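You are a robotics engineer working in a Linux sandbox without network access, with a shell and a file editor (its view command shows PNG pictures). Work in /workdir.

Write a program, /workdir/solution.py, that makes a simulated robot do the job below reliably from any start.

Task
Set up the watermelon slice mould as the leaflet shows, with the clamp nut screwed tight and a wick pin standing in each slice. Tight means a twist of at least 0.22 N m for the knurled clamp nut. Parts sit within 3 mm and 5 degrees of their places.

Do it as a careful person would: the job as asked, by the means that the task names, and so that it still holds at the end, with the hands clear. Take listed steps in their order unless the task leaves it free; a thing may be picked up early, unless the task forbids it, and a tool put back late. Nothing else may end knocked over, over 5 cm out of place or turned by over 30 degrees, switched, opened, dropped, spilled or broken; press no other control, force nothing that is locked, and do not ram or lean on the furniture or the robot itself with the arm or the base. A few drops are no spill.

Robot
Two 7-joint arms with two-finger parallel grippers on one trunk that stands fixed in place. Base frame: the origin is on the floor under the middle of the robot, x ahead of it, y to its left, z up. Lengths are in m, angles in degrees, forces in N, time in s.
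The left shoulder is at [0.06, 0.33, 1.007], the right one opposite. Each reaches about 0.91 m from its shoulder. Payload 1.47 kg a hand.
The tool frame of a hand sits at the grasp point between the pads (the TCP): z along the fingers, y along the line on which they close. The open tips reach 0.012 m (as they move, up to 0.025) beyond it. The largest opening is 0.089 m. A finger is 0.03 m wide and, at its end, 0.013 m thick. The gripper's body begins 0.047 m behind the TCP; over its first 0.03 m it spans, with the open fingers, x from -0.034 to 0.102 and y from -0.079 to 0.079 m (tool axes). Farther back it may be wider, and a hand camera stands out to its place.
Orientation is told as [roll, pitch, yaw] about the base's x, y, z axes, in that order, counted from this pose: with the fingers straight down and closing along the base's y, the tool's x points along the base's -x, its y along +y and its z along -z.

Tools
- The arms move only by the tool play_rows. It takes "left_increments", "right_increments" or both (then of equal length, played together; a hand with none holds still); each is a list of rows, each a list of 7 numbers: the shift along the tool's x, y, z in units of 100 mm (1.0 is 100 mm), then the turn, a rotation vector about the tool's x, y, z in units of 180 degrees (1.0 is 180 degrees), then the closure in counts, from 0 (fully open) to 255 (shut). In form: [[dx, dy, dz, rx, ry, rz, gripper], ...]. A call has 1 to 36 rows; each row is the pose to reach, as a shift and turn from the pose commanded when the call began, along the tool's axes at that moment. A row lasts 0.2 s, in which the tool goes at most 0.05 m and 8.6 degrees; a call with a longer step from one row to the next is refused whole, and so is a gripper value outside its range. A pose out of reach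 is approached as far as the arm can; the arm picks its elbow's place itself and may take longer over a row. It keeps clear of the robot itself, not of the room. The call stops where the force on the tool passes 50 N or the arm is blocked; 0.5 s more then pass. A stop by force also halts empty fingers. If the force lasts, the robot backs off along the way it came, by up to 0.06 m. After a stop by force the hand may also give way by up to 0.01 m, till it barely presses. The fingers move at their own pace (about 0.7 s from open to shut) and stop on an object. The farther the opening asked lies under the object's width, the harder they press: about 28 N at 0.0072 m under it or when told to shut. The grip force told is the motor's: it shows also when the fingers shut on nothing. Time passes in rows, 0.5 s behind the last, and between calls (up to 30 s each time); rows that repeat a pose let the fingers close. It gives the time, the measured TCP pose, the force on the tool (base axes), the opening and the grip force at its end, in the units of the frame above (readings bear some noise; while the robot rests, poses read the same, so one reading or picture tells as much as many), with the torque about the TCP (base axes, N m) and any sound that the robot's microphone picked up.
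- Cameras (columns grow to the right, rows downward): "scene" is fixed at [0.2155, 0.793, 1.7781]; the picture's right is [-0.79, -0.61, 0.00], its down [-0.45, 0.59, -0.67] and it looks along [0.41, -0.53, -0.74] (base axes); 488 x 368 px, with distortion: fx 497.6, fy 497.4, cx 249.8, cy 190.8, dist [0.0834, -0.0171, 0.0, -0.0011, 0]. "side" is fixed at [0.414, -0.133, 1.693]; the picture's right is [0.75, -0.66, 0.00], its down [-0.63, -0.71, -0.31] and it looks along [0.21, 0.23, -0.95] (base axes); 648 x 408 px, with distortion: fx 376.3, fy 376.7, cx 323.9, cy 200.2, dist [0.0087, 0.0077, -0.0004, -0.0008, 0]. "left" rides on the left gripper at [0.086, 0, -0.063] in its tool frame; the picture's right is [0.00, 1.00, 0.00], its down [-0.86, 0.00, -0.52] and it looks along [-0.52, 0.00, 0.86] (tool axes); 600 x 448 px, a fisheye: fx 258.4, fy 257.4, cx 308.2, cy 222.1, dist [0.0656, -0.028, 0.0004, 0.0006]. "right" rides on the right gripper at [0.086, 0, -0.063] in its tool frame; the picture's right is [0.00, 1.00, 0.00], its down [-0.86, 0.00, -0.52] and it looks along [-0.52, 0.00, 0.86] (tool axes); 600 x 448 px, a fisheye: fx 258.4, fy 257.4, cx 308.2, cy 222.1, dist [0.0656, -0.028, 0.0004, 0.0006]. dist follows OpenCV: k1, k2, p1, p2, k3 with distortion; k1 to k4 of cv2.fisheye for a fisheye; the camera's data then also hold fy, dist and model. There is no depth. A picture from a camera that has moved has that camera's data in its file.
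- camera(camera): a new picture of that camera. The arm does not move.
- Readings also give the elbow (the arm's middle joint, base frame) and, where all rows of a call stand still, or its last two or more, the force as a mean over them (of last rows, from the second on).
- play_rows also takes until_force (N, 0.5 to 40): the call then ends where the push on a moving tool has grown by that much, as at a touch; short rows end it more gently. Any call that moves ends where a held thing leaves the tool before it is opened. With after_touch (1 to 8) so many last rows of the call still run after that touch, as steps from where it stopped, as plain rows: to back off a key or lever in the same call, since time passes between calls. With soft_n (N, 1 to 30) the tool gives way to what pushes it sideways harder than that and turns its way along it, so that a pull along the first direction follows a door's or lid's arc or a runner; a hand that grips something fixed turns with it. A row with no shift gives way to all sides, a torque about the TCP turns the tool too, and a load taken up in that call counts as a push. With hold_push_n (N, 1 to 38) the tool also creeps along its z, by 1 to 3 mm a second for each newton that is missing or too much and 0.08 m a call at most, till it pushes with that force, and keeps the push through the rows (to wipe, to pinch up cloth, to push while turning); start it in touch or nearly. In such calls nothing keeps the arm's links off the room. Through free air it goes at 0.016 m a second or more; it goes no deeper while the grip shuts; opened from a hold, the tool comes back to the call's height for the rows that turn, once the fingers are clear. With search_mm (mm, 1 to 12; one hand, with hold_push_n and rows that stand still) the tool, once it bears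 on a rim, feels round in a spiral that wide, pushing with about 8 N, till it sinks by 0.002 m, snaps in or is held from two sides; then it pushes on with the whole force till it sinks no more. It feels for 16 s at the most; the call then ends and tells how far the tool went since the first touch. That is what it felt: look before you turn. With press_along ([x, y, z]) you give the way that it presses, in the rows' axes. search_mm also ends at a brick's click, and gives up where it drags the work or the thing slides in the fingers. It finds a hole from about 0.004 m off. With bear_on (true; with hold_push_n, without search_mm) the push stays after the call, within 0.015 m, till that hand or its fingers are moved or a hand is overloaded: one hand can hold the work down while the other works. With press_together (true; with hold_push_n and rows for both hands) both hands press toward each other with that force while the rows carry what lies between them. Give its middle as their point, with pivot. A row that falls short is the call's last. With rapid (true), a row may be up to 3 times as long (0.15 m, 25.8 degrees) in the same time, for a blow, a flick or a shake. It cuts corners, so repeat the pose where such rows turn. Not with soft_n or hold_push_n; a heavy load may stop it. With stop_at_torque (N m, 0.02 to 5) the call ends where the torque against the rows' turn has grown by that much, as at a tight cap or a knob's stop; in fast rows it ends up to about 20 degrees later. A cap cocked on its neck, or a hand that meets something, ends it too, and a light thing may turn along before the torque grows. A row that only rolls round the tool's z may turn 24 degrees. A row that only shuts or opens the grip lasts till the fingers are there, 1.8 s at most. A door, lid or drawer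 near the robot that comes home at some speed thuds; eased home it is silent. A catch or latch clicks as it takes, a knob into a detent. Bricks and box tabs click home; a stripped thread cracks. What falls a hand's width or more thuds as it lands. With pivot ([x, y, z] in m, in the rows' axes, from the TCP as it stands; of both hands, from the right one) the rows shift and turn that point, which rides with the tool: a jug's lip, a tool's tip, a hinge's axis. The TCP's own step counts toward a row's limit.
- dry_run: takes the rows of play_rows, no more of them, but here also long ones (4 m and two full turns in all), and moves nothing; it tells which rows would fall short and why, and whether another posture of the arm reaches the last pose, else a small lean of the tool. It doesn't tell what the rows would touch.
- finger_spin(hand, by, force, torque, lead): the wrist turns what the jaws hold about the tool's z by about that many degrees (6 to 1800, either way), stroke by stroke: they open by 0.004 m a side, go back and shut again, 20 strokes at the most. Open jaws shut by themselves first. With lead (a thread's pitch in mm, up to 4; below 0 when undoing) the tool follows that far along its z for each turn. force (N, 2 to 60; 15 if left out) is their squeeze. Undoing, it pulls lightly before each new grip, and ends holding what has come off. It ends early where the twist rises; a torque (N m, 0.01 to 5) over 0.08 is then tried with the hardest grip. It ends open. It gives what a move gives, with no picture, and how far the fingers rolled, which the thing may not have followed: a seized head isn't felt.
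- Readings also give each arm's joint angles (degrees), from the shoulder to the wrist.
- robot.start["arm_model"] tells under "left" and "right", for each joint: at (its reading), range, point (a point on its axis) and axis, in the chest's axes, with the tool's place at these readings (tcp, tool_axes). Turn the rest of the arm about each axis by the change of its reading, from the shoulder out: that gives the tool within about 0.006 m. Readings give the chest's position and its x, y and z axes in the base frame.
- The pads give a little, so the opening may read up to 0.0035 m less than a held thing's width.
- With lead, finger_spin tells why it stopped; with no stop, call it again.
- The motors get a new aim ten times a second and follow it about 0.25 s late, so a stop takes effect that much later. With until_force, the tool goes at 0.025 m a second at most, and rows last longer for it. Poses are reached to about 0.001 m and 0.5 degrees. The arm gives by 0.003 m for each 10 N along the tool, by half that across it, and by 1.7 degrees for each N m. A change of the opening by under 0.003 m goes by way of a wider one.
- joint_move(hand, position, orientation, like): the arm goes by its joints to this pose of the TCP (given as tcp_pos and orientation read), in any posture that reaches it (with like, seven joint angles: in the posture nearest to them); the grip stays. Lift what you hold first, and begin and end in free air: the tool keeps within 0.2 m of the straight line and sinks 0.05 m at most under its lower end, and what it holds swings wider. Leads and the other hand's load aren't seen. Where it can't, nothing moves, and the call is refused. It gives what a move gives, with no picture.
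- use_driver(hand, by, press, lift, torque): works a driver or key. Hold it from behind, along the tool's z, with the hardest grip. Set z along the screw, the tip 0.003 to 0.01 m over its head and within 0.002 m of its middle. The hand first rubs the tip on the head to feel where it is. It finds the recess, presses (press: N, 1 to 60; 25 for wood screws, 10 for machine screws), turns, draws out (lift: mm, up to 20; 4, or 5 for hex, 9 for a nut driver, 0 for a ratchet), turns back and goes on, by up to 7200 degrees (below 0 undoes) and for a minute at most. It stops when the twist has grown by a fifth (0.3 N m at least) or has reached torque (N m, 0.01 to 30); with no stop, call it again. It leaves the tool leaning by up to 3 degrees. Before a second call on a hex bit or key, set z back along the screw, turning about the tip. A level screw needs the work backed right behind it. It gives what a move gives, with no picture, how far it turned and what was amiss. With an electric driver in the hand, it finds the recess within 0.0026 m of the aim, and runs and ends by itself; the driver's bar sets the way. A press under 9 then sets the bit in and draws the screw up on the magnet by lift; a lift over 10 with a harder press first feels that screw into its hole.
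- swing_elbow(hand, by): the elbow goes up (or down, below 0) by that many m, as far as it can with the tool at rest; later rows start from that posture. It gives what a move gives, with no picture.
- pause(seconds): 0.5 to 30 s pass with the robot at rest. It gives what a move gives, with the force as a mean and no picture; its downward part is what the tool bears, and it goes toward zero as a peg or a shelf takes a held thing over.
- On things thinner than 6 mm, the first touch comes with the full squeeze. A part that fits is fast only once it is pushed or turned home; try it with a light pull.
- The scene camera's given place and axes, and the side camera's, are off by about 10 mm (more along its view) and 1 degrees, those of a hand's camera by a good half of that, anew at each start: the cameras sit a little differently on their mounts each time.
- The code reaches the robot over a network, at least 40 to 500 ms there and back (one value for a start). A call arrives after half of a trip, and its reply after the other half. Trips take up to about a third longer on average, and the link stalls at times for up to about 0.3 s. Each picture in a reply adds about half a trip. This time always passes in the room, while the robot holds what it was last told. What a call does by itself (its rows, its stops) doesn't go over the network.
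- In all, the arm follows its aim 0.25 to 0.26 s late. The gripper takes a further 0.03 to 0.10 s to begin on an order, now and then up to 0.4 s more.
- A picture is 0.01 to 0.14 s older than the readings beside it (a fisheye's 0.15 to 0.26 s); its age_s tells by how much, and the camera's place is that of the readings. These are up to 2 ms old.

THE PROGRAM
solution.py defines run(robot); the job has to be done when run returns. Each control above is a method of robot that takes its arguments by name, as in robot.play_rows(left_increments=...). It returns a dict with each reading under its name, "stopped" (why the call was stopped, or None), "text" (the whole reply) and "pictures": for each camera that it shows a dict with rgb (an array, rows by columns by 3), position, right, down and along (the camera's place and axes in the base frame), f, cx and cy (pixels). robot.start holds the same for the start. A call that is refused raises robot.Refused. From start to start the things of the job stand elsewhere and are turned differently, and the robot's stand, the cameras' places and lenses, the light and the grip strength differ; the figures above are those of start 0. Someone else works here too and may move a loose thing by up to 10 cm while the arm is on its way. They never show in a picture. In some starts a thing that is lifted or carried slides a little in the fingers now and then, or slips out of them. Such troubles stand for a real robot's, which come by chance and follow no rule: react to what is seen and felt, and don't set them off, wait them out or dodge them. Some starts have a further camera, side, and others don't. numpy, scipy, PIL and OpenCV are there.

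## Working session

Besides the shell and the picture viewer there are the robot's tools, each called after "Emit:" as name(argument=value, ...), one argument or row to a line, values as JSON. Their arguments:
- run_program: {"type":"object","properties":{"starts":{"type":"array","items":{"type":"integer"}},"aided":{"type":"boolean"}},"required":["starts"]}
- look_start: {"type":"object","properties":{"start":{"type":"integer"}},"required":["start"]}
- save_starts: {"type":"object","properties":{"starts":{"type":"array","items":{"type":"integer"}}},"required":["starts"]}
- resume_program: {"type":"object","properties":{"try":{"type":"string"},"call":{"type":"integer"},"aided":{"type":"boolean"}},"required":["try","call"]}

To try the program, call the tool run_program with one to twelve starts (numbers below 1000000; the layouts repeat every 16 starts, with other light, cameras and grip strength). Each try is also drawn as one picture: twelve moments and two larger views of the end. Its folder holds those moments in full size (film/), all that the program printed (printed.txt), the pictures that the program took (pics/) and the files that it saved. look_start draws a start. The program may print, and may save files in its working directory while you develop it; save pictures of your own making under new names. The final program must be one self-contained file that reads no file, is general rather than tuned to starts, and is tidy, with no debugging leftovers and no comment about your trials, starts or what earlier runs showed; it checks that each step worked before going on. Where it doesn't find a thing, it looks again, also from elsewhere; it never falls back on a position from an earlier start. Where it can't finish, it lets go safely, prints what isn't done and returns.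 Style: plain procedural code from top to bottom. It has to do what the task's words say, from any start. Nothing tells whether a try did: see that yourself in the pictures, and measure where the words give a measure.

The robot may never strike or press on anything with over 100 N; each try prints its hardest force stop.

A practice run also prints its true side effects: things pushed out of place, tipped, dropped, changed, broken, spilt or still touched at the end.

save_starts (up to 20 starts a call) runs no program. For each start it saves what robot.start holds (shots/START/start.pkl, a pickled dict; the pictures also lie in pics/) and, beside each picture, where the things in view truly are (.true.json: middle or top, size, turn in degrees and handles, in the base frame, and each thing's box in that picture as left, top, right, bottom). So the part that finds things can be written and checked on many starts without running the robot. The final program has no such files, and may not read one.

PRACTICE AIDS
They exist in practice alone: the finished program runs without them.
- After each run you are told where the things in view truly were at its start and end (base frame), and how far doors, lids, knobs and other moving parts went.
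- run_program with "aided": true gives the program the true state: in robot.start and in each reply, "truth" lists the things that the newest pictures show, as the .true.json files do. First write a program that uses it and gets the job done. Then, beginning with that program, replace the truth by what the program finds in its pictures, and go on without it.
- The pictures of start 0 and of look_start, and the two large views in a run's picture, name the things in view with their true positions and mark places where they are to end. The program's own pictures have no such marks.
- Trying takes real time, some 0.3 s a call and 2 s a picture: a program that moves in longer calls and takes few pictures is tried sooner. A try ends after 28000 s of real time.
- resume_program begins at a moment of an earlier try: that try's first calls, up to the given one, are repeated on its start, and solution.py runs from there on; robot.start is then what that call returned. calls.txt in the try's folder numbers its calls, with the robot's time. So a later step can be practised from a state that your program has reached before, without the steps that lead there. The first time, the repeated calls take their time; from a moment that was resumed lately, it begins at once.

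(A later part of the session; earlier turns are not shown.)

```bash
cd /workdir; python3 - <<'E'
import pickle,cv2,numpy as np
d=pickle.load(open('shots/2/start.pkl','rb'))
a=d['pictures']['scene']['rgb']; print(a.shape)
b=d['pictures']['left']['rgb']
c=d['pictures']['side']['rgb']
cv2.imwrite('v/a.png',cv2.resize(b,None,fx=2,fy=2,interpolation=cv2.INTER_CUBIC)[...,::-1])
d=pickle.load(open('shots/10/start.pkl','rb'))
a=d['pictures']['scene']['rgb']; print(a.shape)
cv2.imwrite('v/b.png',cv2.resize(a,None,fx=3,fy=3,interpolation=cv2.INTER_CUBIC)[...,::-1])
E
```

```text
(368, 488, 3)
(368, 488, 3)
```

View /workdir/v/a.png

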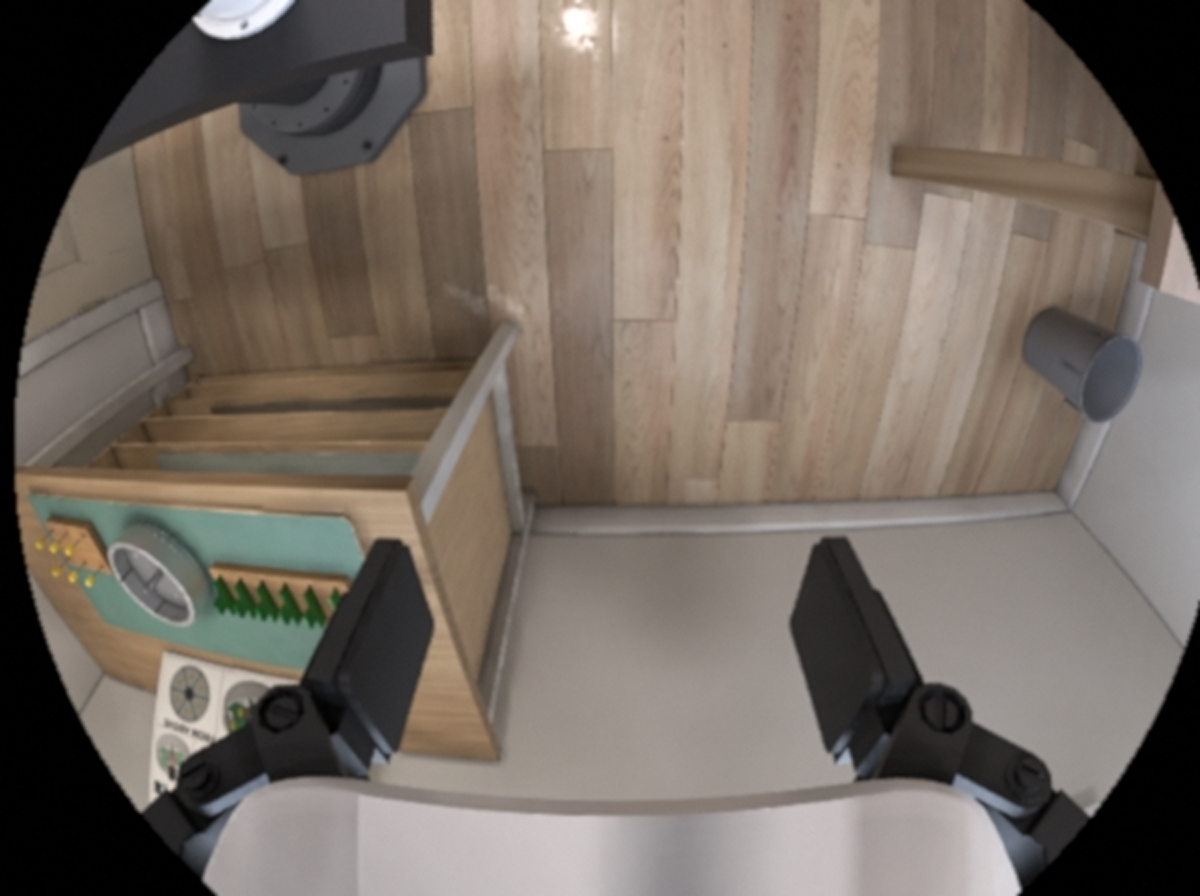

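View /workdir/v/b.png

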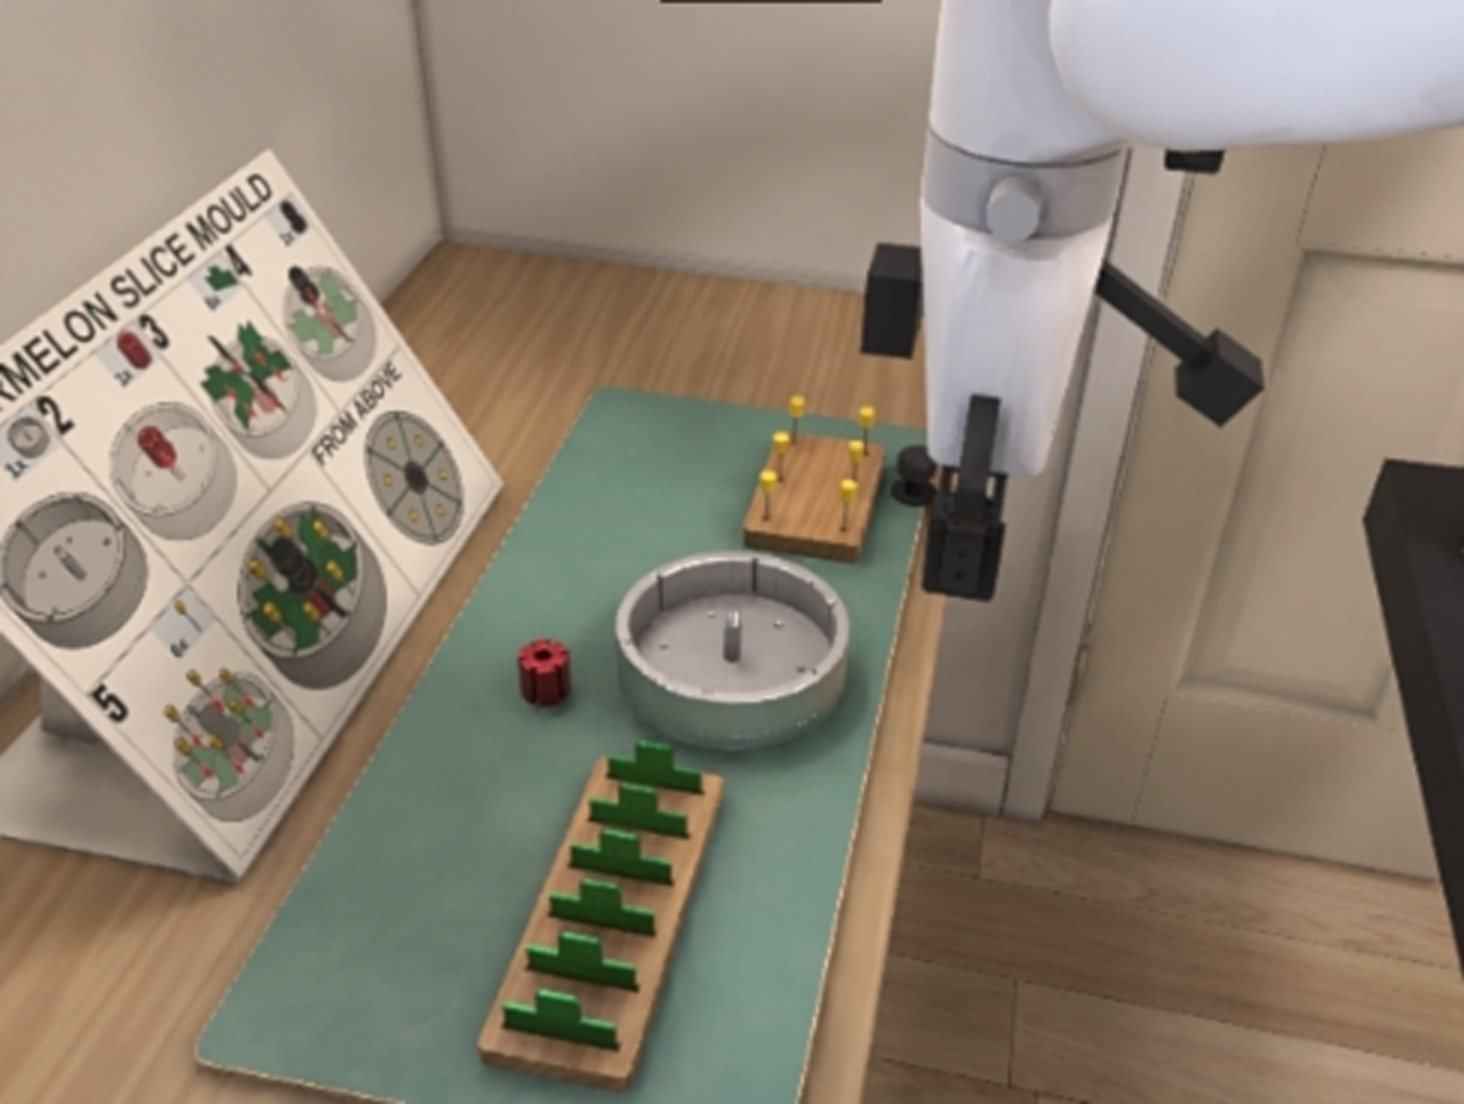

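```bash
cd /workdir; mkdir -p dev; cat > dev/base0.py <<'E'
import math, pickle, time
import numpy as np, cv2
from scipy.spatial.transform import Rotation as Rot
R0=np.diag([-1.,1.,-1.])
S={}
LOG=[]
def ori(roll=0,pitch=0,yaw=0):
    return Rot.from_euler('xyz',[roll,pitch,yaw],degrees=True).as_matrix()@R0
def pose(h):
    r=S['r']; return np.array(r[h+'_tcp_pos']),ori(*r[h+'_orientation'])
def note(r,tag=''):
    S['r']={**S['r'],**r}
    LOG.append((tag,{k:v for k,v in r.items()}))
    return r
def init(robot):
    S['robot']=robot; S['r']=dict(robot.start); S['g']={'left':0,'right':0}
    LOG.append(('start',dict(robot.start)))
def move(h,p=None,R=None,g=None,step=0.04,astep=8,hold=0,tag='',**kw):
    p0,Ra=pose(h)
    p=p0 if p is None else np.array(p,float); R=Ra if R is None else R
    if g is not None: S['g'][h]=g
    d=Ra.T@(p-p0); w=Rot.from_matrix(Ra.T@R).as_rotvec()
    n=max(1,math.ceil(max(np.linalg.norm(d)/step,np.degrees(np.linalg.norm(w))/astep)))
    rows=[list(d*10*k/n)+list(w/np.pi*k/n)+[S['g'][h]] for k in list(range(1,n+1))+[n]*hold]
    rows=[[float(x) for x in r] for r in rows]
    return note(S['robot'].play_rows(**{h+'_increments':rows},**kw),tag or 'move')
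def snap(c,tag=''):
    r=note(S['robot'].camera(camera=c),'snap '+tag)
    return r['pictures'][c]
def dump():
    pickle.dump(LOG,open('log.pkl','wb'))
E
cat > dev/e1.py <<'E'
def run(robot):
    init(robot)
    print([m for m in dir(robot) if not m.startswith('_')])
    print(robot.start.get('truth'))
    h='left'
    t=time.time()
    r=move(h,[0.55,0.25,1.05]); print(r['text'],list(r['pictures']),time.time()-t)
    print({k:v for k,v in r.items() if k not in('pictures','text')})
    r=move(h,[0.80,0.22,1.02],ori(0,-25,0)); print(r['text'])
    snap(h,'leaflet')
    r=move(h,[0.88,0.22,0.95],ori(0,-20,0)); print(r['text'])
    snap(h,'leaflet')
    r=move(h,[0.88,0.08,0.95],ori(0,-20,0)); print(r['text'])
    snap(h,'leaflet')
    r=move(h,[0.69,0.08,0.87],ori(0,0,0)); print(r['text'])
    snap(h,'pan')
    r=move(h,[0.74,0.08,0.83],ori(0,0,0)); print(r['text'])
    snap(h,'pan')
    r=move(h,[0.72,0.30,0.83],ori(0,0,0)); print(r['text'])
    snap(h,'rack')
    r=move(h,[0.66,0.356,0.83],ori(0,0,0)); print(r['text'])
    snap(h,'core')
    r=move(h,[0.66,0.356,0.95],ori(0,0,0)); print(r['text'])
    r=move(h,[0.5,0.4,1.0],ori(0,0,0)); print(r['text'])
    h='right'
    r=move(h,[0.68,-0.13,0.95],ori(0,0,0)); print(r['text'])
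    r=move(h,[0.68,-0.13,0.84],ori(0,0,0)); print(r['text'])
    snap(h,'pins')
    r=move(h,[0.84,-0.10,0.82],ori(0,0,0)); print(r['text'])
    snap(h,'nut')
    dump()
E
cat dev/base0.py dev/e1.py > solution.py
```

```text
(no output)
```

Emit:
run_program(
  starts=[0],
  aided=true,
)

```text
start 0: the program ran to its end; ended at 33 s after 22 calls; force stops 0; side effects: none; picture: runs/003_start0/film.png
truly, at the start (base frame, m): grooved mould core middle [0.609, 0.356, 0.755], turned 53.0 degrees; mould divider middle [0.705, 0.385, 0.763], turned 0.0 degrees; mould divider middle [0.705, 0.349, 0.763], turned 0.0 degrees; mould divider middle [0.705, 0.313, 0.763], turned 0.0 degrees; mould divider middle [0.705, 0.277, 0.763], turned 0.0 degrees; mould divider middle [0.705, 0.241, 0.763], turned 0.0 degrees; mould divider middle [0.705, 0.205, 0.763], turned 0.0 degrees; wick pin middle [0.634, -0.081, 0.769], turned 0.0 degrees; wick pin middle [0.636, -0.136, 0.769], turned 0.0 degrees; wick pin middle [0.635, -0.189, 0.769], turned 0.0 degrees; wick pin middle [0.695, -0.079, 0.769], turned 0.0 degrees; wick pin middle [0.695, -0.134, 0.769], turned 0.0 degrees; wick pin middle [0.694, -0.19, 0.769], turned 0.0 degrees; knurled clamp nut middle [0.842, -0.103, 0.758], turned 138.0 degrees
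truly, at the end (base frame, m): grooved mould core middle [0.609, 0.356, 0.755], turned 53.0 degrees; mould divider middle [0.705, 0.385, 0.763], turned 0.0 degrees; mould divider middle [0.705, 0.349, 0.763], turned 0.0 degrees; mould divider middle [0.705, 0.313, 0.763], turned 0.0 degrees; mould divider middle [0.705, 0.277, 0.763], turned 0.0 degrees; mould divider middle [0.705, 0.241, 0.763], turned 0.0 degrees; mould divider middle [0.705, 0.205, 0.763], turned 0.0 degrees; wick pin middle [0.634, -0.081, 0.769], turned 0.0 degrees; wick pin middle [0.636, -0.136, 0.769], turned 0.0 degrees; wick pin middle [0.635, -0.189, 0.769], turned 0.0 degrees; wick pin middle [0.695, -0.079, 0.769], turned 0.0 degrees; wick pin middle [0.695, -0.134, 0.769], turned 0.0 degrees; wick pin middle [0.694, -0.19, 0.769], turned 0.0 degrees; knurled clamp nut middle [0.842, -0.103, 0.758], turned 138.0 degrees; mould board middle [0.735, 0.08, 0.743], turned -90.0 degrees; slice mould pan middle [0.685, 0.08, 0.768], turned -90.0 degrees
, 0.0], [0.0, 1.0, 0.0], [0.0, 0.0, 1.0]]
time: 28.5
left_tcp_pos: [0.4989, 0.3998, 1.0002]
left_orientation: [-0.3, -0.1, 0.0]
left_contact_force: [0.2, 0.1, -0.6]
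left_moment: [0.0, 0.0, -0.05]
left_grip_width: 0.0887
left_finger_force: 0.0
left_joint angles: [-108.4, 23.6, 109.0, 117.1, -23.0, 72.2, -170.4]
left_elbow: [0.0739, 0.4403, 1.2813]
right_tcp_pos: [0.6802, -0.1294, 0.9502]
right_orientation: [0.0, 0.1, 0.0]
right_contact_force: [-0.5, 0.3, 1.0]
right_moment: [0.01, 0.01, -0.01]
right_grip_width: 0.0888
right_finger_force: 0.1
right_joint angles: [24.6, 39.4, -11.0, 64.4, 7.2, 76.9, -165.6]
right_elbow: [0.2677, -0.2438, 1.2]
right joints allow a turn about the tool's z of: [360.0, -10.0]
chest position: [-0.0001, -0.0, 1.0069]
chest axes: [[1.0, 0.0, 0.0001], [0.0, 1.0, 0.0], [-0.0001, 0.0, 1.0]]
time: 30.2
left_tcp_pos: [0.499, 0.3998, 1.0002]
left_orientation: [-0.3, -0.1, 0.0]
left_contact_force: [-1.0, 0.6, 0.1]
left_moment: [0.01, -0.02, 0.04]
left_grip_width: 0.0887
left_finger_force: 0.0
left_joint angles: [-108.3, 23.5, 109.0, 117.1, -23.0, 72.3, -170.4]
left_elbow: [0.0739, 0.4403, 1.2813]
right_tcp_pos: [0.6799, -0.1312, 0.839]
right_orientation: [0.0, 0.1, 0.0]
right_contact_force: [-0.4, 0.0, 0.1]
right_moment: [0.03, -0.03, -0.01]
right_grip_width: 0.0888
right_finger_force: 0.0
right_joint angles: [25.8, 43.7, -11.6, 76.0, 9.1, 61.3, -167.1]
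right_elbow: [0.2808, -0.2348, 1.1868]
right joints allow a turn about the tool's z of: [360.0, -10.0]
chest position: [-0.0, -0.0, 1.0069]
chest axes: [[1.0, 0.0, 0.0], [0.0, 1.0, 0.0], [0.0, 0.0, 1.0]]
time: 32.4
left_tcp_pos: [0.4989, 0.3999, 1.0002]
left_orientation: [-0.3, -0.1, 0.0]
left_contact_force: [0.5, -0.1, -0.4]
left_moment: [0.01, 0.03, -0.01]
left_grip_width: 0.0887
left_finger_force: 0.1
left_joint angles: [-108.3, 23.5, 109.0, 117.1, -23.0, 72.3, -170.4]
left_elbow: [0.0739, 0.4403, 1.2813]
right_tcp_pos: [0.7492, -0.1174, 0.8321]
right_orientation: [0.0, -0.1, 0.0]
right_contact_force: [-0.1, 0.4, 0.6]
right_moment: [-0.02, 0.01, 0.0]
right_grip_width: 0.0888
right_finger_force: 0.1
right_joint angles: [19.1, 72.6, -9.0, 24.9, 8.7, 82.7, -164.7]
right_elbow: [0.3419, -0.2433, 1.0436]
right hand out of reach, approached as far as the arm can: row 3 (row 3: the arm is stretched; short by 0.028 m and 0.0 degrees)
right joints allow a turn about the tool's z of: [340.0, -10.0]
chest position: [-0.0, -0.0, 1.0069]
chest axes: [[1.0, 0.0, 0.0], [0.0, 1.0, 0.0], [0.0, 0.0, 1.0]]
```

```bash
cd /workdir; ls -R runs/003_start0; cat runs/003_start0/calls.txt; head -c 6000 runs/003_start0/printed.txt
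```

```text
runs/003_start0:
calls.txt
film
film.png
log.pkl
pics
printed.txt
solution.py

runs/003_start0/film:
00_0s.png
01_7s.png
02_7s.png
03_13s.png
04_13s.png
05_18s.png
06_18s.png
07_26s.png
08_26s.png
09_33s.png
10_33s.png
11_33s.png

runs/003_start0/pics:
000_left.json
000_left.png
000_right.json
000_right.png
000_scene.json
000_scene.png
000_side.json
000_side.png
003_left.json
003_left.png
006_left.json
006_left.png
008_left.json
008_left.png
011_left.json
011_left.png
013_left.json
013_left.png
016_left.json
016_left.png
018_left.json
018_left.png
024_right.json
024_right.png
027_right.json
027_right.png
1 2.0 s play_rows
2 4.2 s play_rows
3 4.7 s camera
4 7.0 s play_rows
5 7.4 s camera
6 9.5 s play_rows
7 10.0 s camera
8 12.3 s play_rows
9 12.8 s camera
10 14.5 s play_rows
11 14.9 s camera
12 18.1 s play_rows
13 18.6 s camera
14 20.4 s play_rows
15 20.7 s camera
16 23.2 s play_rows
17 25.8 s play_rows
18 28.5 s play_rows
19 30.2 s play_rows
20 30.5 s camera
21 32.4 s play_rows
22 32.9 s camera
['Refused', 'start']
[{'name': 'grooved mould core', 'centre': [0.609, 0.356, 0.755], 'size': [0.034, 0.034, 0.032], 'yaw': 53.0, 'tilt': 0, 'foot_top_z': [0.739, 0.771]}, {'name': 'mould divider', 'centre': [0.705, 0.385, 0.763], 'size': [0.06, 0.002, 0.048], 'yaw': 0.0, 'tilt': 0, 'foot_top_z': [0.739, 0.787]}, {'name': 'mould divider', 'centre': [0.705, 0.349, 0.763], 'size': [0.06, 0.002, 0.048], 'yaw': 0.0, 'tilt': 0, 'foot_top_z': [0.739, 0.787]}, {'name': 'mould divider', 'centre': [0.705, 0.313, 0.763], 'size': [0.06, 0.002, 0.048], 'yaw': 0.0, 'tilt': 0, 'foot_top_z': [0.739, 0.787]}, {'name': 'mould divider', 'centre': [0.705, 0.277, 0.763], 'size': [0.06, 0.002, 0.048], 'yaw': 0.0, 'tilt': 0, 'foot_top_z': [0.739, 0.787]}, {'name': 'mould divider', 'centre':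 [0.705, 0.241, 0.763], 'size': [0.06, 0.002, 0.048], 'yaw': 0.0, 'tilt': 0, 'foot_top_z': [0.739, 0.787]}, {'name': 'mould divider', 'centre': [0.705, 0.205, 0.763], 'size': [0.06, 0.002, 0.048], 'yaw': 0.0, 'tilt': 0, 'foot_top_z': [0.739, 0.787]}, {'name': 'wick pin', 'centre': [0.634, -0.081, 0.769], 'size': [0.012, 0.012, 0.06], 'yaw': 0.0, 'tilt': 2, 'foot_top_z': [0.739, 0.799]}, {'name': 'wick pin', 'centre': [0.636, -0.136, 0.769], 'size': [0.012, 0.012, 0.06], 'yaw': 0.0, 'tilt': 2, 'foot_top_z': [0.739, 0.799]}, {'name': 'wick pin', 'centre': [0.635, -0.189, 0.769], 'size': [0.012, 0.012, 0.06], 'yaw': 0.0, 'tilt': 2, 'foot_top_z': [0.739, 0.799]}, {'name': 'wick pin', 'centre': [0.695, -0.079, 0.769], 'size': [0.012, 0.012, 0.06], 'yaw': 0.0, 'tilt': 2, 'foot_top_z': [0.739, 0.799]}, {'name': 'wick pin', 'centre': [0.695, -0.134, 0.769], 'size': [0.012, 0.012, 0.06], 'yaw': 0.0, 'tilt': 2, 'foot_top_z': [0.739, 0.799]}, {'name': 'wick pin', 'centre': [0.694, -0.19, 0.769], 'size': [0.012, 0.012, 0.06], 'yaw': 0.0, 'tilt': 2, 'foot_top_z': [0.739, 0.799]}, {'name': 'knurled clamp nut', 'centre': [0.842, -0.103, 0.758], 'size': [0.038, 0.038, 0.038], 'yaw': 138.0, 'tilt': 0, 'foot_top_z': [0.739, 0.777]}]
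time: 2.0
left_tcp_pos: [0.5504, 0.2495, 1.0494]
left_orientation: [0.0, 0.1, 0.0]
left_contact_force: [0.1, -0.6, -0.3]
left_moment: [0.01, 0.0, -0.03]
left_grip_width: 0.0887
left_finger_force: 0.1
left_joint angles: [62.5, 6.0, -56.1, 99.2, 5.1, 77.5, -174.5]
left_elbow: [0.126, 0.2975, 1.2957]
right_tcp_pos: [0.3841, -0.077, 1.0776]
right_orientation: [0.0, 0.0, 0.0]
right_contact_force: [-0.4, 0.1, -0.6]
right_moment: [-0.02, 0.0, -0.03]
right_grip_width: 0.0888
right_finger_force: 0.1
right_joint angles: [43.6, -13.2, -5.0, 112.6, -1.1, 80.5, -141.0]
right_elbow: [0.0501, -0.3462, 1.3043]
left joints allow a turn about the tool's z of: [0.0, -360.0]
chest position: [-0.0, -0.0001, 1.0069]
chest axes: [[1.0, -0.0001, 0.0], [0.0001, 1.0, 0.0], [0.0, 0.0, 1.0]] [] 1.2467727661132812
{'stopped': None, 'time': 2.0, 'left_tcp_pos': [0.5504, 0.2495, 1.0494], 'left_orientation': [0.0, 0.1, 0.0], 'left_contact_force': [0.1, -0.6, -0.3], 'left_moment': [0.01, 0.0, -0.03], 'left_grip_width': 0.0887, 'left_finger_force': 0.1, 'left_joint angles': [62.5, 6.0, -56.1, 99.2, 5.1, 77.5, -174.5], 'left_elbow': [0.126, 0.2975, 1.2957], 'right_tcp_pos': [0.3841, -0.077, 1.0776], 'right_orientation': [0.0, 0.0, 0.0], 'right_contact_force': [-0.4, 0.1, -0.6], 'right_moment': [-0.02, 0.0, -0.03], 'right_grip_width': 0.0888, 'right_finger_force': 0.1, 'right_joint angles': [43.6, -13.2, -5.0, 112.6, -1.1, 80.5, -141.0], 'right_elbow': [0.0501, -0.3462, 1.3043], "left joints allow a turn about the tool's z of": [0.0, -360.0], 'chest position': [-0.0, -0.0001, 1.0069], 'chest axes': [[1.0, -0.0001, 0.0], [0.0001, 1.0, 0.0], [0.0, 0.0, 1.0]], 'truth': [{'name': 'grooved mould core', 'centre': [0.609, 0.356, 0.755], 'size': [0.034, 0.034, 0.032], 'yaw': 53.0, 'tilt': 0, 'foot_top_z': [0.739,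 0.771]}, {'name': 'mould divider', 'centre': [0.705, 0.385, 0.763], 'size': [0.06, 0.002, 0.048], 'yaw': 0.0, 'tilt': 0, 'foot_top_z': [0.739, 0.787]}, {'name': 'mould divider', 'centre': [0.705, 0.349, 0.763], 'size': [0.06, 0.002, 0.048], 'yaw': 0.0, 'tilt': 0, 'foot_top_z': [0.739, 0.787]}, {'name': 'mould divider', 'centre': [0.705, 0.313, 0.763], 'size': [0.06, 0.002, 0.048], 'yaw': 0.0, 'tilt': 0, 'foot_top_z': [0.739, 0.787]}, {'name': 'mould divider', 'centre': [0.705, 0.277, 0.763], 'size': [0.06, 0.002, 0.048], 'yaw': 0.0, 'tilt': 0, 'foot_top_z': [0.739, 0.787]}, {'name': 'mould divider', 'centre': [0.705, 0.241, 0.763], 'size': [0.06, 0.002, 0.048], 'yaw': 0.0, 'tilt': 0, 'foot_top_z': [0.739, 0.787]}, {'name': 'mould divider', 'centre': [0.705, 0.205, 0.763], 'size': [0.06, 0.002, 0.048], 'yaw': 0.0, 'tilt': 0, 'foot_top_z': [0.739, 0.787]}, {'name': 'wick pin', 'centre': [0.634, -0.081, 0.769], 'size': [0.012, 0.012, 0.06], 'yaw': 0.0, 'tilt': 2, 'foot_top_z': [0.739, 0.799]}, {'name': 'wick pin', 'centre': [0.636, -0.136, 0.769], 'size': [0.012, 0.012, 0.06], 'yaw': 0.0, 'tilt': 2, 'foot_top_z': [0.739, 0.799]}, {'name': 'wick pin', 'centre': [0.635, -0.189, 0.769], 'size': [0.012, 0.012, 0.06], 'yaw': 0.0, 'tilt': 2, 'foot_top_z': [0.739, 0.799]}, {'name': 'wick pin', 'centre': [0.695, -0.079, 0.769], 'size': [0.012, 0.012, 0.06], 'yaw': 0.0, 'tilt': 2, 'foot_top_z': [0.739, 0.799]}, {'name': 'wick pin', 'centre': [0.695, -0.134, 0.769], 'size': [0.012, 0.012, 0.06], 'yaw': 0.0, 'tilt': 2, 'foot_top_z': [0.739, 0.799]}, {'name': 'wick pin', 'centre': [0.694, -0.19, 0.769], 'size': [0.012, 0.012, 0.06], 'yaw': 0.0, 'tilt': 2, 'foot_top_z': [0.739, 0.799]}, {'name': 'knurled clamp nut', 'centre': [0.842, -0.103, 0.758], 'size': [0.038, 0.038, 0.038], 'yaw':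 138.0, 'tilt': 0, 'foot_top_z': [0.739, 0.777]}, {'name': 'slice mould pan', 'centre': [0.685, 0.08, 0.768], 'size': [0.156, 0.154, 0.058], 'yaw': -90.0, 'tilt': 0, 'foot_top_z': [0.739, 0.797]}, {'name': 'mould board', 'centre': [0.735, 0.08, 0.743], 'size': [0.7, 0.31, 0.027], 'yaw': -90.0, 'tilt': 0, 'foot_top_z': [0.73, 0.757]}]}
time: 4.2
left_tcp_pos: [0.7998, 0.2193, 1.0206
```

```bash
cd /workdir; grep -E "left_tcp|left_ori|left_joint|reach|left joints" runs/003_start0/printed.txt | cut -c1-200| grep -v "^{" | head -60; cat > dev/up.py <<'E'
import sys,cv2,numpy as np
# usage: up.py out scale [x0,y0,x1,y1|-] cols files...
out,sc,box,cols=sys.argv[1],float(sys.argv[2]),sys.argv[3],int(sys.argv[4])
L=[]
for f in sys.argv[5:]:
    im=cv2.imread(f)
    if box!='-':
        x0,y0,x1,y1=map(int,box.split(',')); im=im[y0:y1,x0:x1]
    im=cv2.resize(im,None,fx=sc,fy=sc,interpolation=cv2.INTER_CUBIC)
    cv2.putText(im,f.split('/')[-1][:-4],(3,14),0,0.5,(0,255,255),1)
    L.append(im)
H=max(i.shape[0] for i in L);W=max(i.shape[1] for i in L)
L=[cv2.copyMakeBorder(i,0,H-i.shape[0],0,W-i.shape[1],0) for i in L]
while len(L)%cols: L.append(L[0]*0)
cv2.imwrite(out,np.vstack([np.hstack(L[i:i+cols]) for i in range(0,len(L),cols)]))
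E
python3 - <<'E'
import cv2,numpy as np
L=[cv2.resize(cv2.imread(f'/workdir/runs/003_start0/pics/{n}_left.png')[::-1,::-1],None,fx=1.6,fy=1.6,interpolation=cv2.INTER_CUBIC) for n in['003','006','008']]
cv2.imwrite('/workdir/v/a.png',np.vstack([np.hstack(L[:2]),np.hstack([L[2],L[2]*0])]))
E
python3 dev/up.py v/b.png 1.6 - 2 runs/003_start0/pics/0{11,13,16,18}_left.png
```

```text
left_tcp_pos: [0.5504, 0.2495, 1.0494]
left_orientation: [0.0, 0.1, 0.0]
left_joint angles: [62.5, 6.0, -56.1, 99.2, 5.1, 77.5, -174.5]
left joints allow a turn about the tool's z of: [0.0, -360.0]
left_tcp_pos: [0.7998, 0.2193, 1.0206]
left_orientation: [-0.2, -24.8, 0.1]
left_joint angles: [20.1, 40.3, -18.0, 61.4, 9.9, 55.2, -175.2]
left joints allow a turn about the tool's z of: [0.0, -360.0]
left_tcp_pos: [0.8403, 0.22, 0.9879]
left_orientation: [0.2, -22.8, -0.1]
left_joint angles: [12.5, 62.8, -15.2, 25.4, 10.8, 69.9, -173.6]
left hand out of reach, approached as far as the arm can: row 2 (row 2: joint 7 at its end (1 is at the shoulder); short by 0.018 m and 1.0 degrees)
left joints allow a turn about the tool's z of: [0.0, -350.0]
left_tcp_pos: [0.84, 0.2182, 0.9855]
left_orientation: [0.2, -22.6, -0.1]
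left_joint angles: [12.8, 62.6, -15.2, 26.3, 10.8, 69.5, -173.5]
left hand out of reach, approached as far as the arm can: row 1 (row 1: the arm is stretched; short by 0.035 m and 1.0 degrees)
left joints allow a turn about the tool's z of: [0.0, -350.0]
left_tcp_pos: [0.6894, 0.0803, 0.8709]
left_orientation: [0.2, -0.3, 0.2]
left_joint angles: [26.1, 48.1, -7.5, 62.6, 5.6, 69.5, -160.7]
left joints allow a turn about the tool's z of: [20.0, -350.0]
left_tcp_pos: [0.7361, 0.0791, 0.8309]
left_orientation: [-0.4, 0.1, -0.3]
left_joint angles: [21.2, 74.5, -5.3, 21.3, 5.5, 84.3, -161.0]
left hand out of reach, approached as far as the arm can: row 2 (row 2: the arm is stretched; short by 0.005 m and 0.0 degrees)
left joints allow a turn about the tool's z of: [10.0, -340.0]
left_tcp_pos: [0.7202, 0.2994, 0.8292]
left_orientation: [-0.1, -0.2, 0.1]
left_joint angles: [0.3, 45.9, 3.5, 73.0, -2.7, 61.0, -175.8]
left joints allow a turn about the tool's z of: [0.0, -360.0]
left_tcp_pos: [0.6601, 0.3556, 0.831]
left_orientation: [0.3, 0.0, 0.1]
left_joint angles: [-14.8, 34.3, 15.2, 93.7, -11.0, 53.4, -175.5]
left joints allow a turn about the tool's z of: [20.0, -360.0]
left_tcp_pos: [0.6614, 0.3562, 0.9499]
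left_orientation: [0.0, 0.3, 0.0]
left_joint angles: [-19.9, 28.6, 22.9, 83.4, -11.4, 70.6, -175.7]
left joints allow a turn about the tool's z of: [0.0, -360.0]
left_tcp_pos: [0.4991, 0.4002, 0.9992]
left_orientation: [-0.3, -0.1, 0.0]
left_joint angles: [-108.3, 23.4, 108.8, 117.2, -23.0, 72.1, -170.5]
left joints allow a turn about the tool's z of: [30.0, -360.0]
left_tcp_pos: [0.4989, 0.3998, 1.0002]
left_orientation: [-0.3, -0.1, 0.0]
left_joint angles: [-108.4, 23.6, 109.0, 117.1, -23.0, 72.2, -170.4]
left_tcp_pos: [0.499, 0.3998, 1.0002]
left_orientation: [-0.3, -0.1, 0.0]
left_joint angles: [-108.3, 23.5, 109.0, 117.1, -23.0, 72.3, -170.4]
left_tcp_pos: [0.4989, 0.3999, 1.0002]
left_orientation: [-0.3, -0.1, 0.0]
left_joint angles: [-108.3, 23.5, 109.0, 117.1, -23.0, 72.3, -170.4]
right hand out of reach, approached as far as the arm can: row 3 (row 3: the arm is stretched; short by 0.028 m and 0.0 degrees)
```

View /workdir/v/a.png

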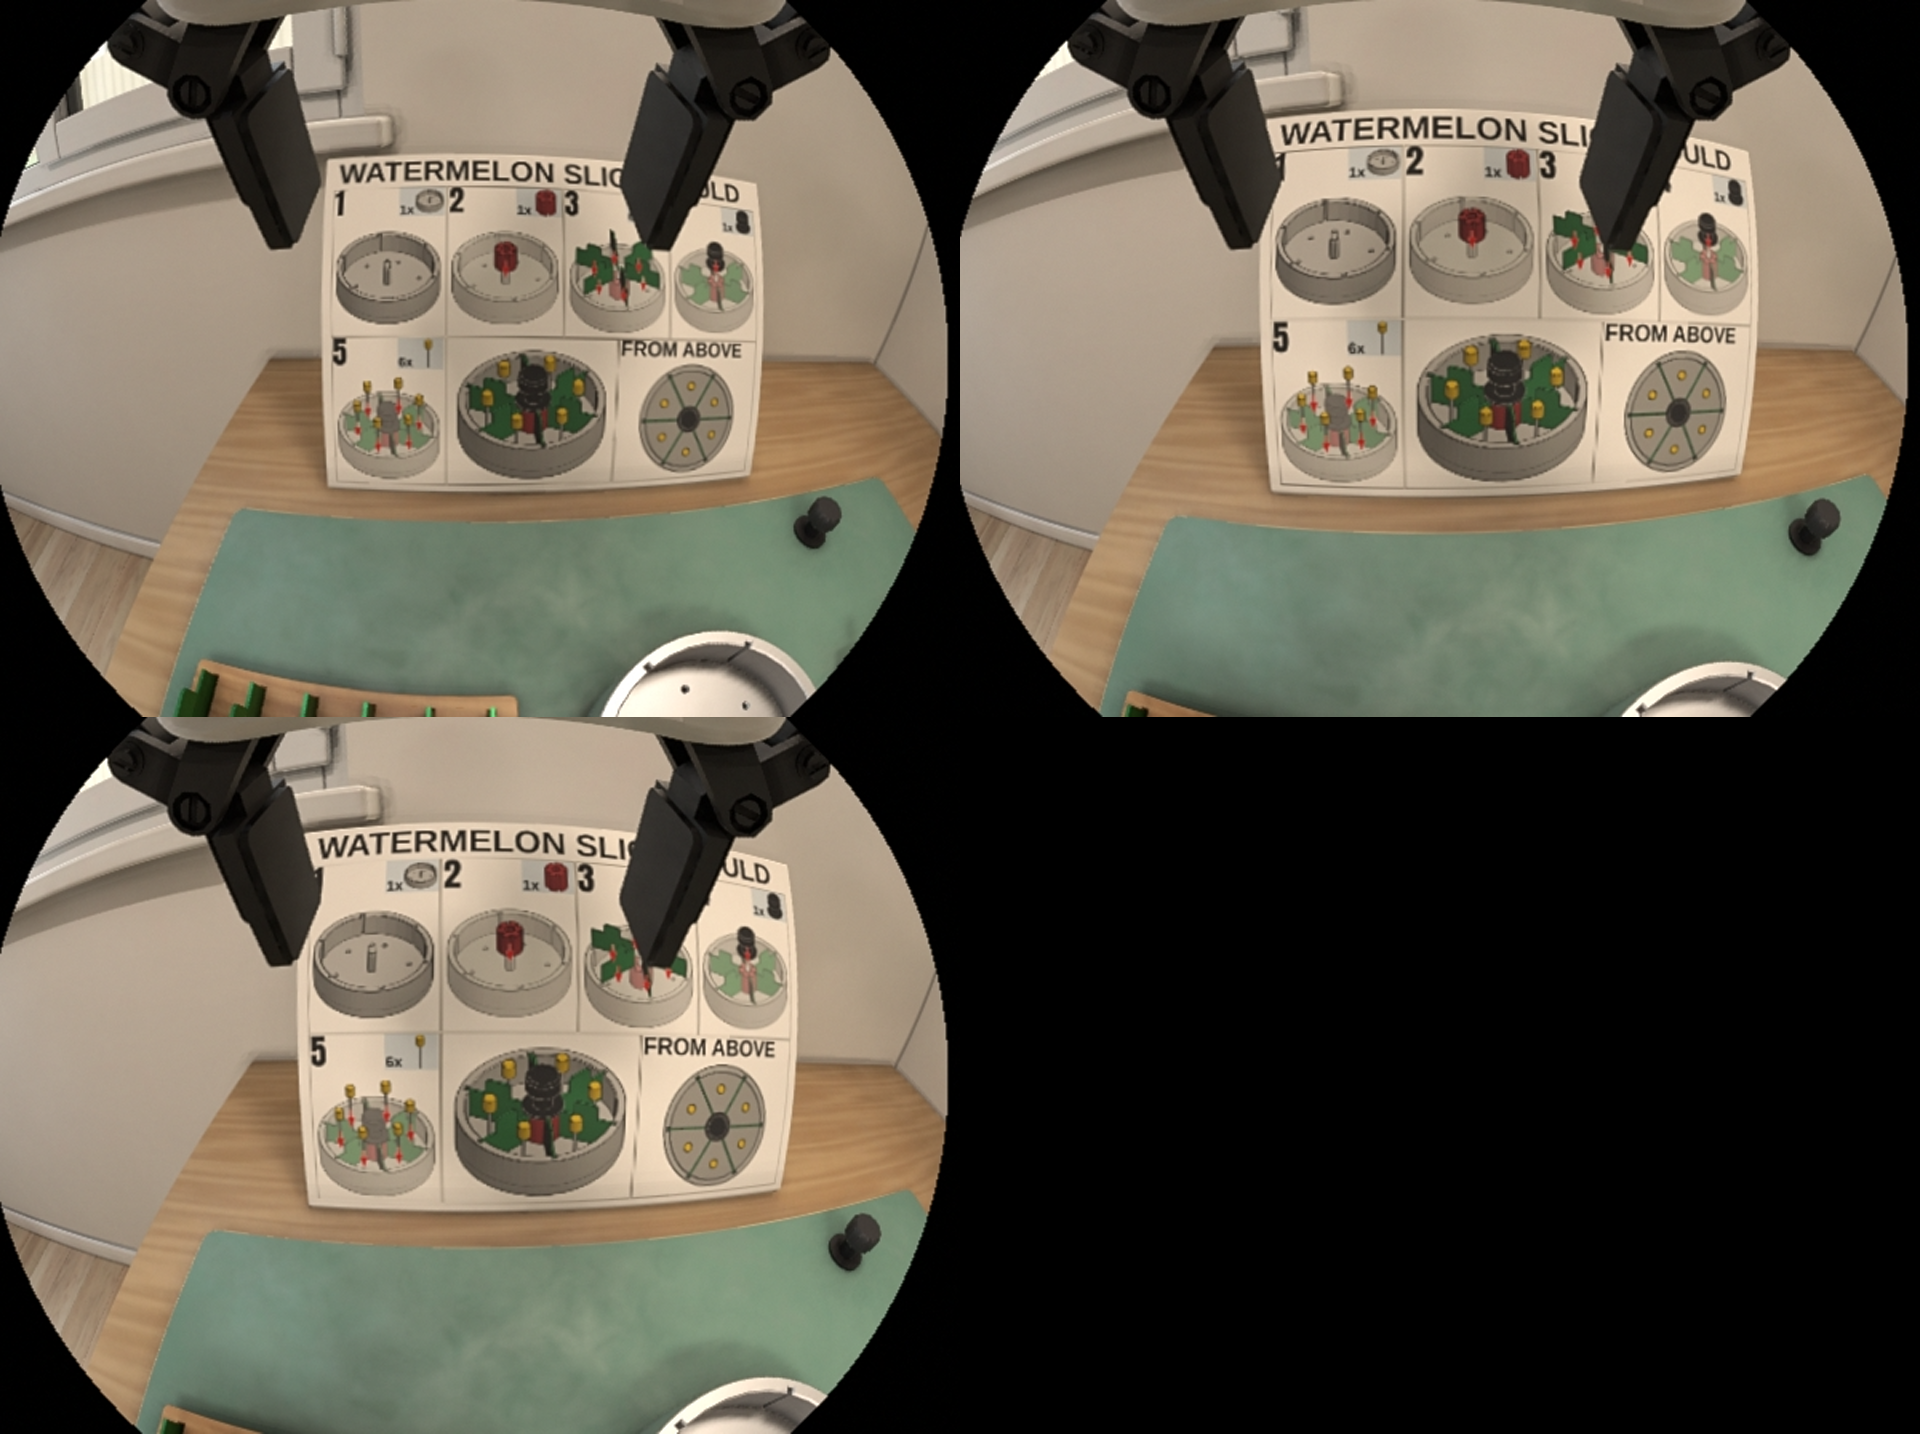

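View /workdir/v/b.png

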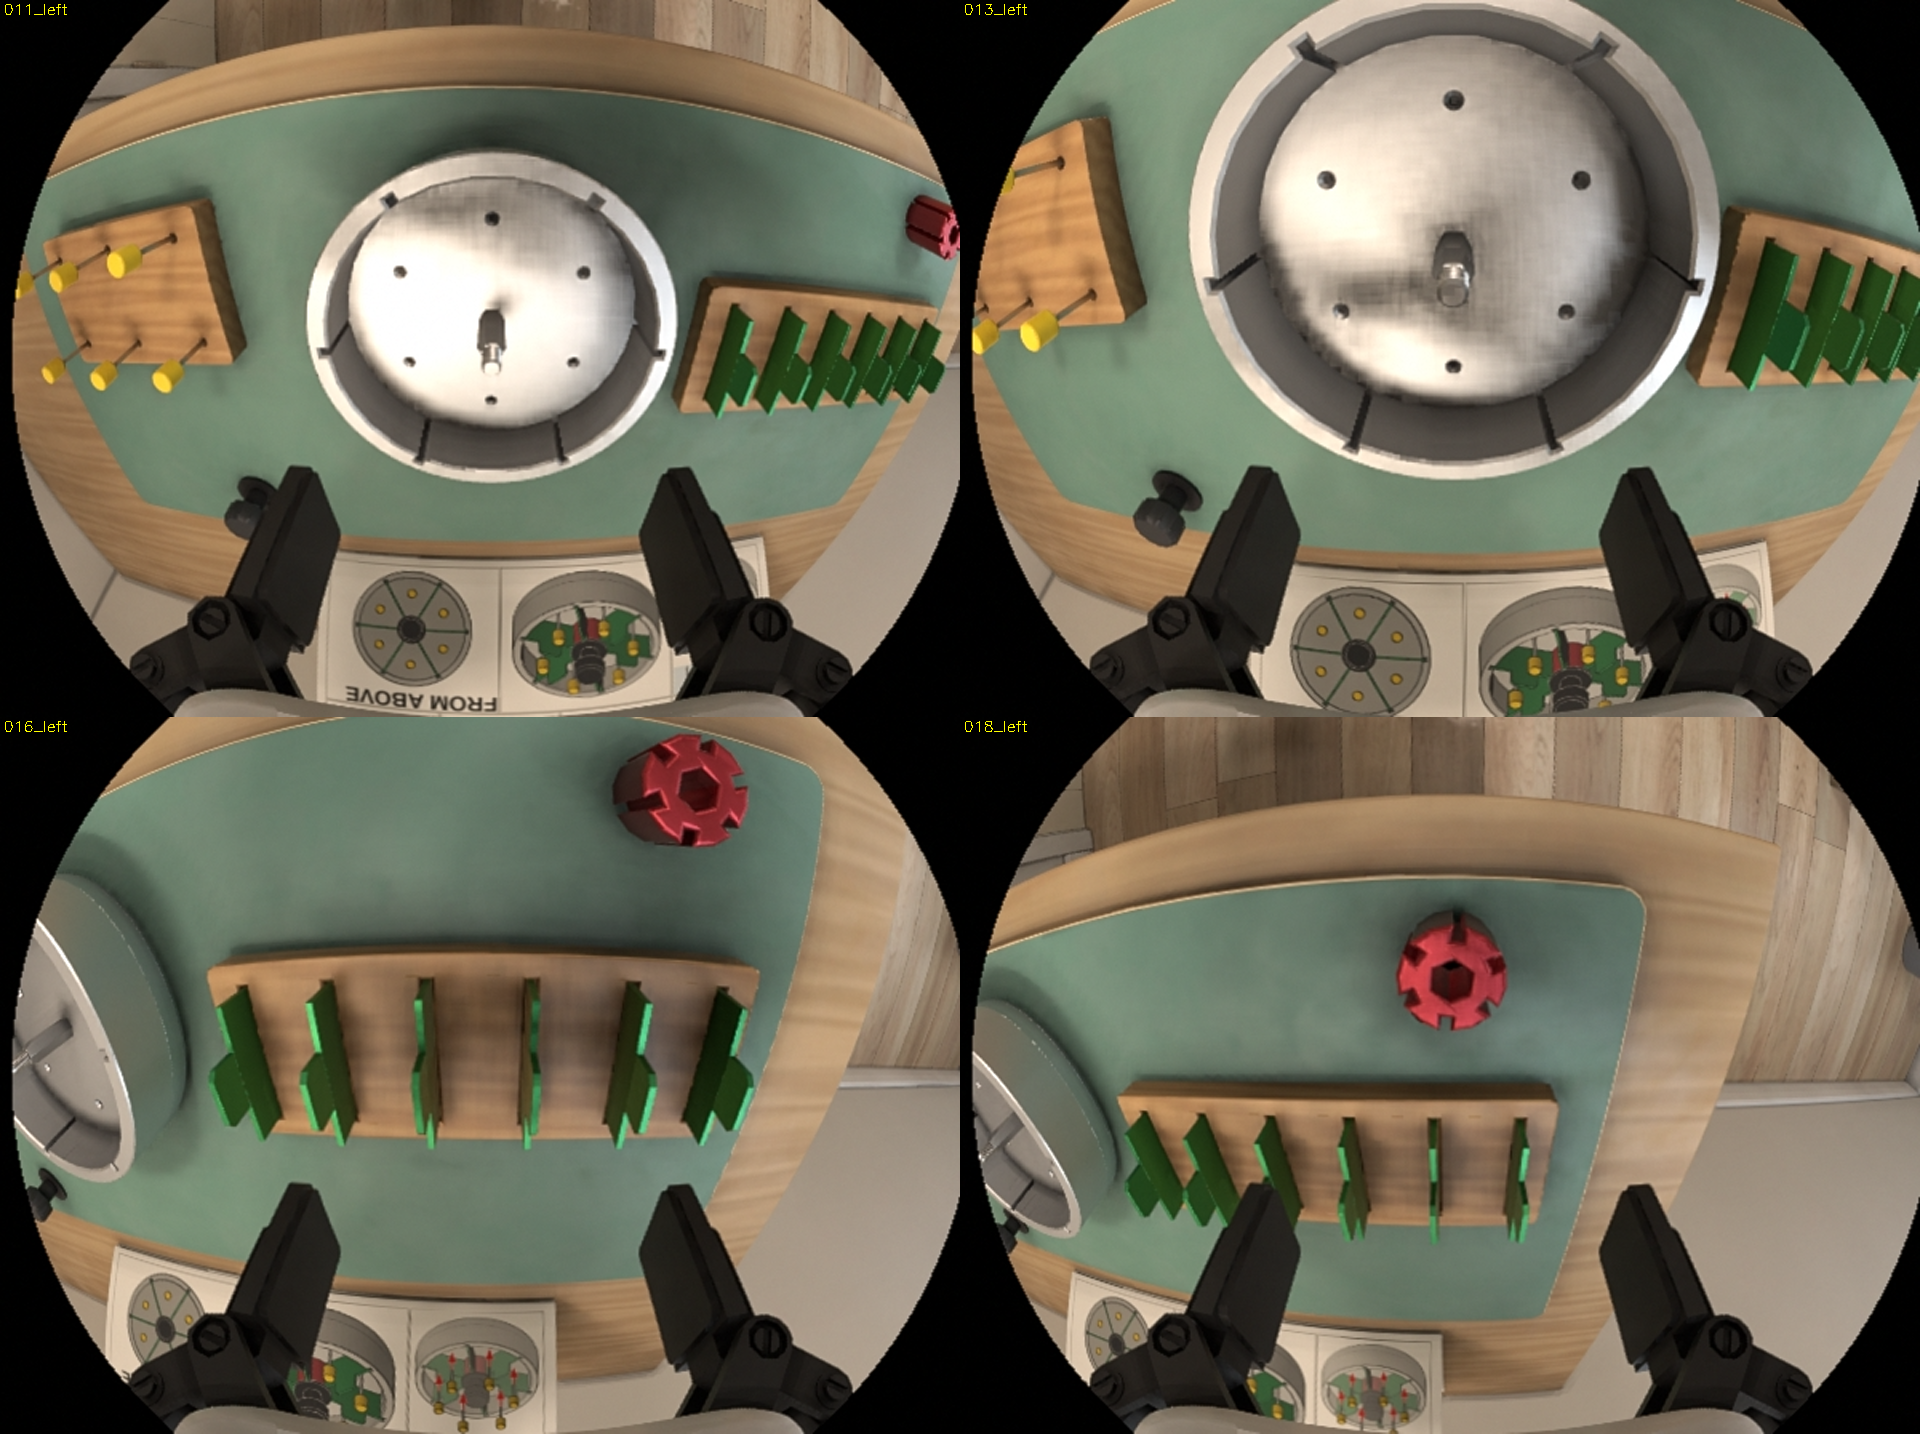

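```bash
cd /workdir; python3 dev/up.py v/a.png 1.6 - 2 runs/003_start0/pics/0{24,27}_right.png;  python3 dev/up.py v/b.png 4 130,0,490,310 1 runs/003_start0/pics/013_left.png; python3 - <<'E'
import pickle,numpy as np
from scipy.spatial.transform import Rotation as Rot
np.set_printoptions(precision=4,suppress=True)
L=pickle.load(open('/workdir/runs/003_start0/log.pkl','rb'))
R0=np.diag([-1.,1,-1])
for tag,r in L:
    for c,p in r.get('pictures',{}).items():
        if c in('left','right'):
            R=Rot.from_euler('xyz',r[c+'_orientation'],degrees=True).as_matrix()@R0
            C=np.array([p['right'],p['down'],p['along']]).T
            print(tag,c,R.T@(np.array(p['position'])-r[c+'_tcp_pos']),(R.T@C).T.ravel(),p['age_s'],r[c+'_tcp_pos'],r[c+'_orientation'])
print([k for k in L[3][1]])
E
```

```text
start right [ 0.0872 -0.0006 -0.062 ] [-0.0005  1.      0.0007 -0.8551 -0.0001 -0.5185 -0.5185 -0.0009  0.8551] 0.212 [0.3841, -0.0769, 1.0776] [0.0, 0.0, 0.0]
start left [ 0.0868 -0.0003 -0.0629] [-0.0007  1.      0.0004 -0.8552 -0.0004 -0.5183 -0.5183 -0.0008  0.8552] 0.195 [0.3838, 0.2585, 1.0961] [0.0, 0.0, 0.0]Traceback (most recent call last):
  File "<stdin>", line 9, in <module>
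KeyError: 'left_orientation'
```

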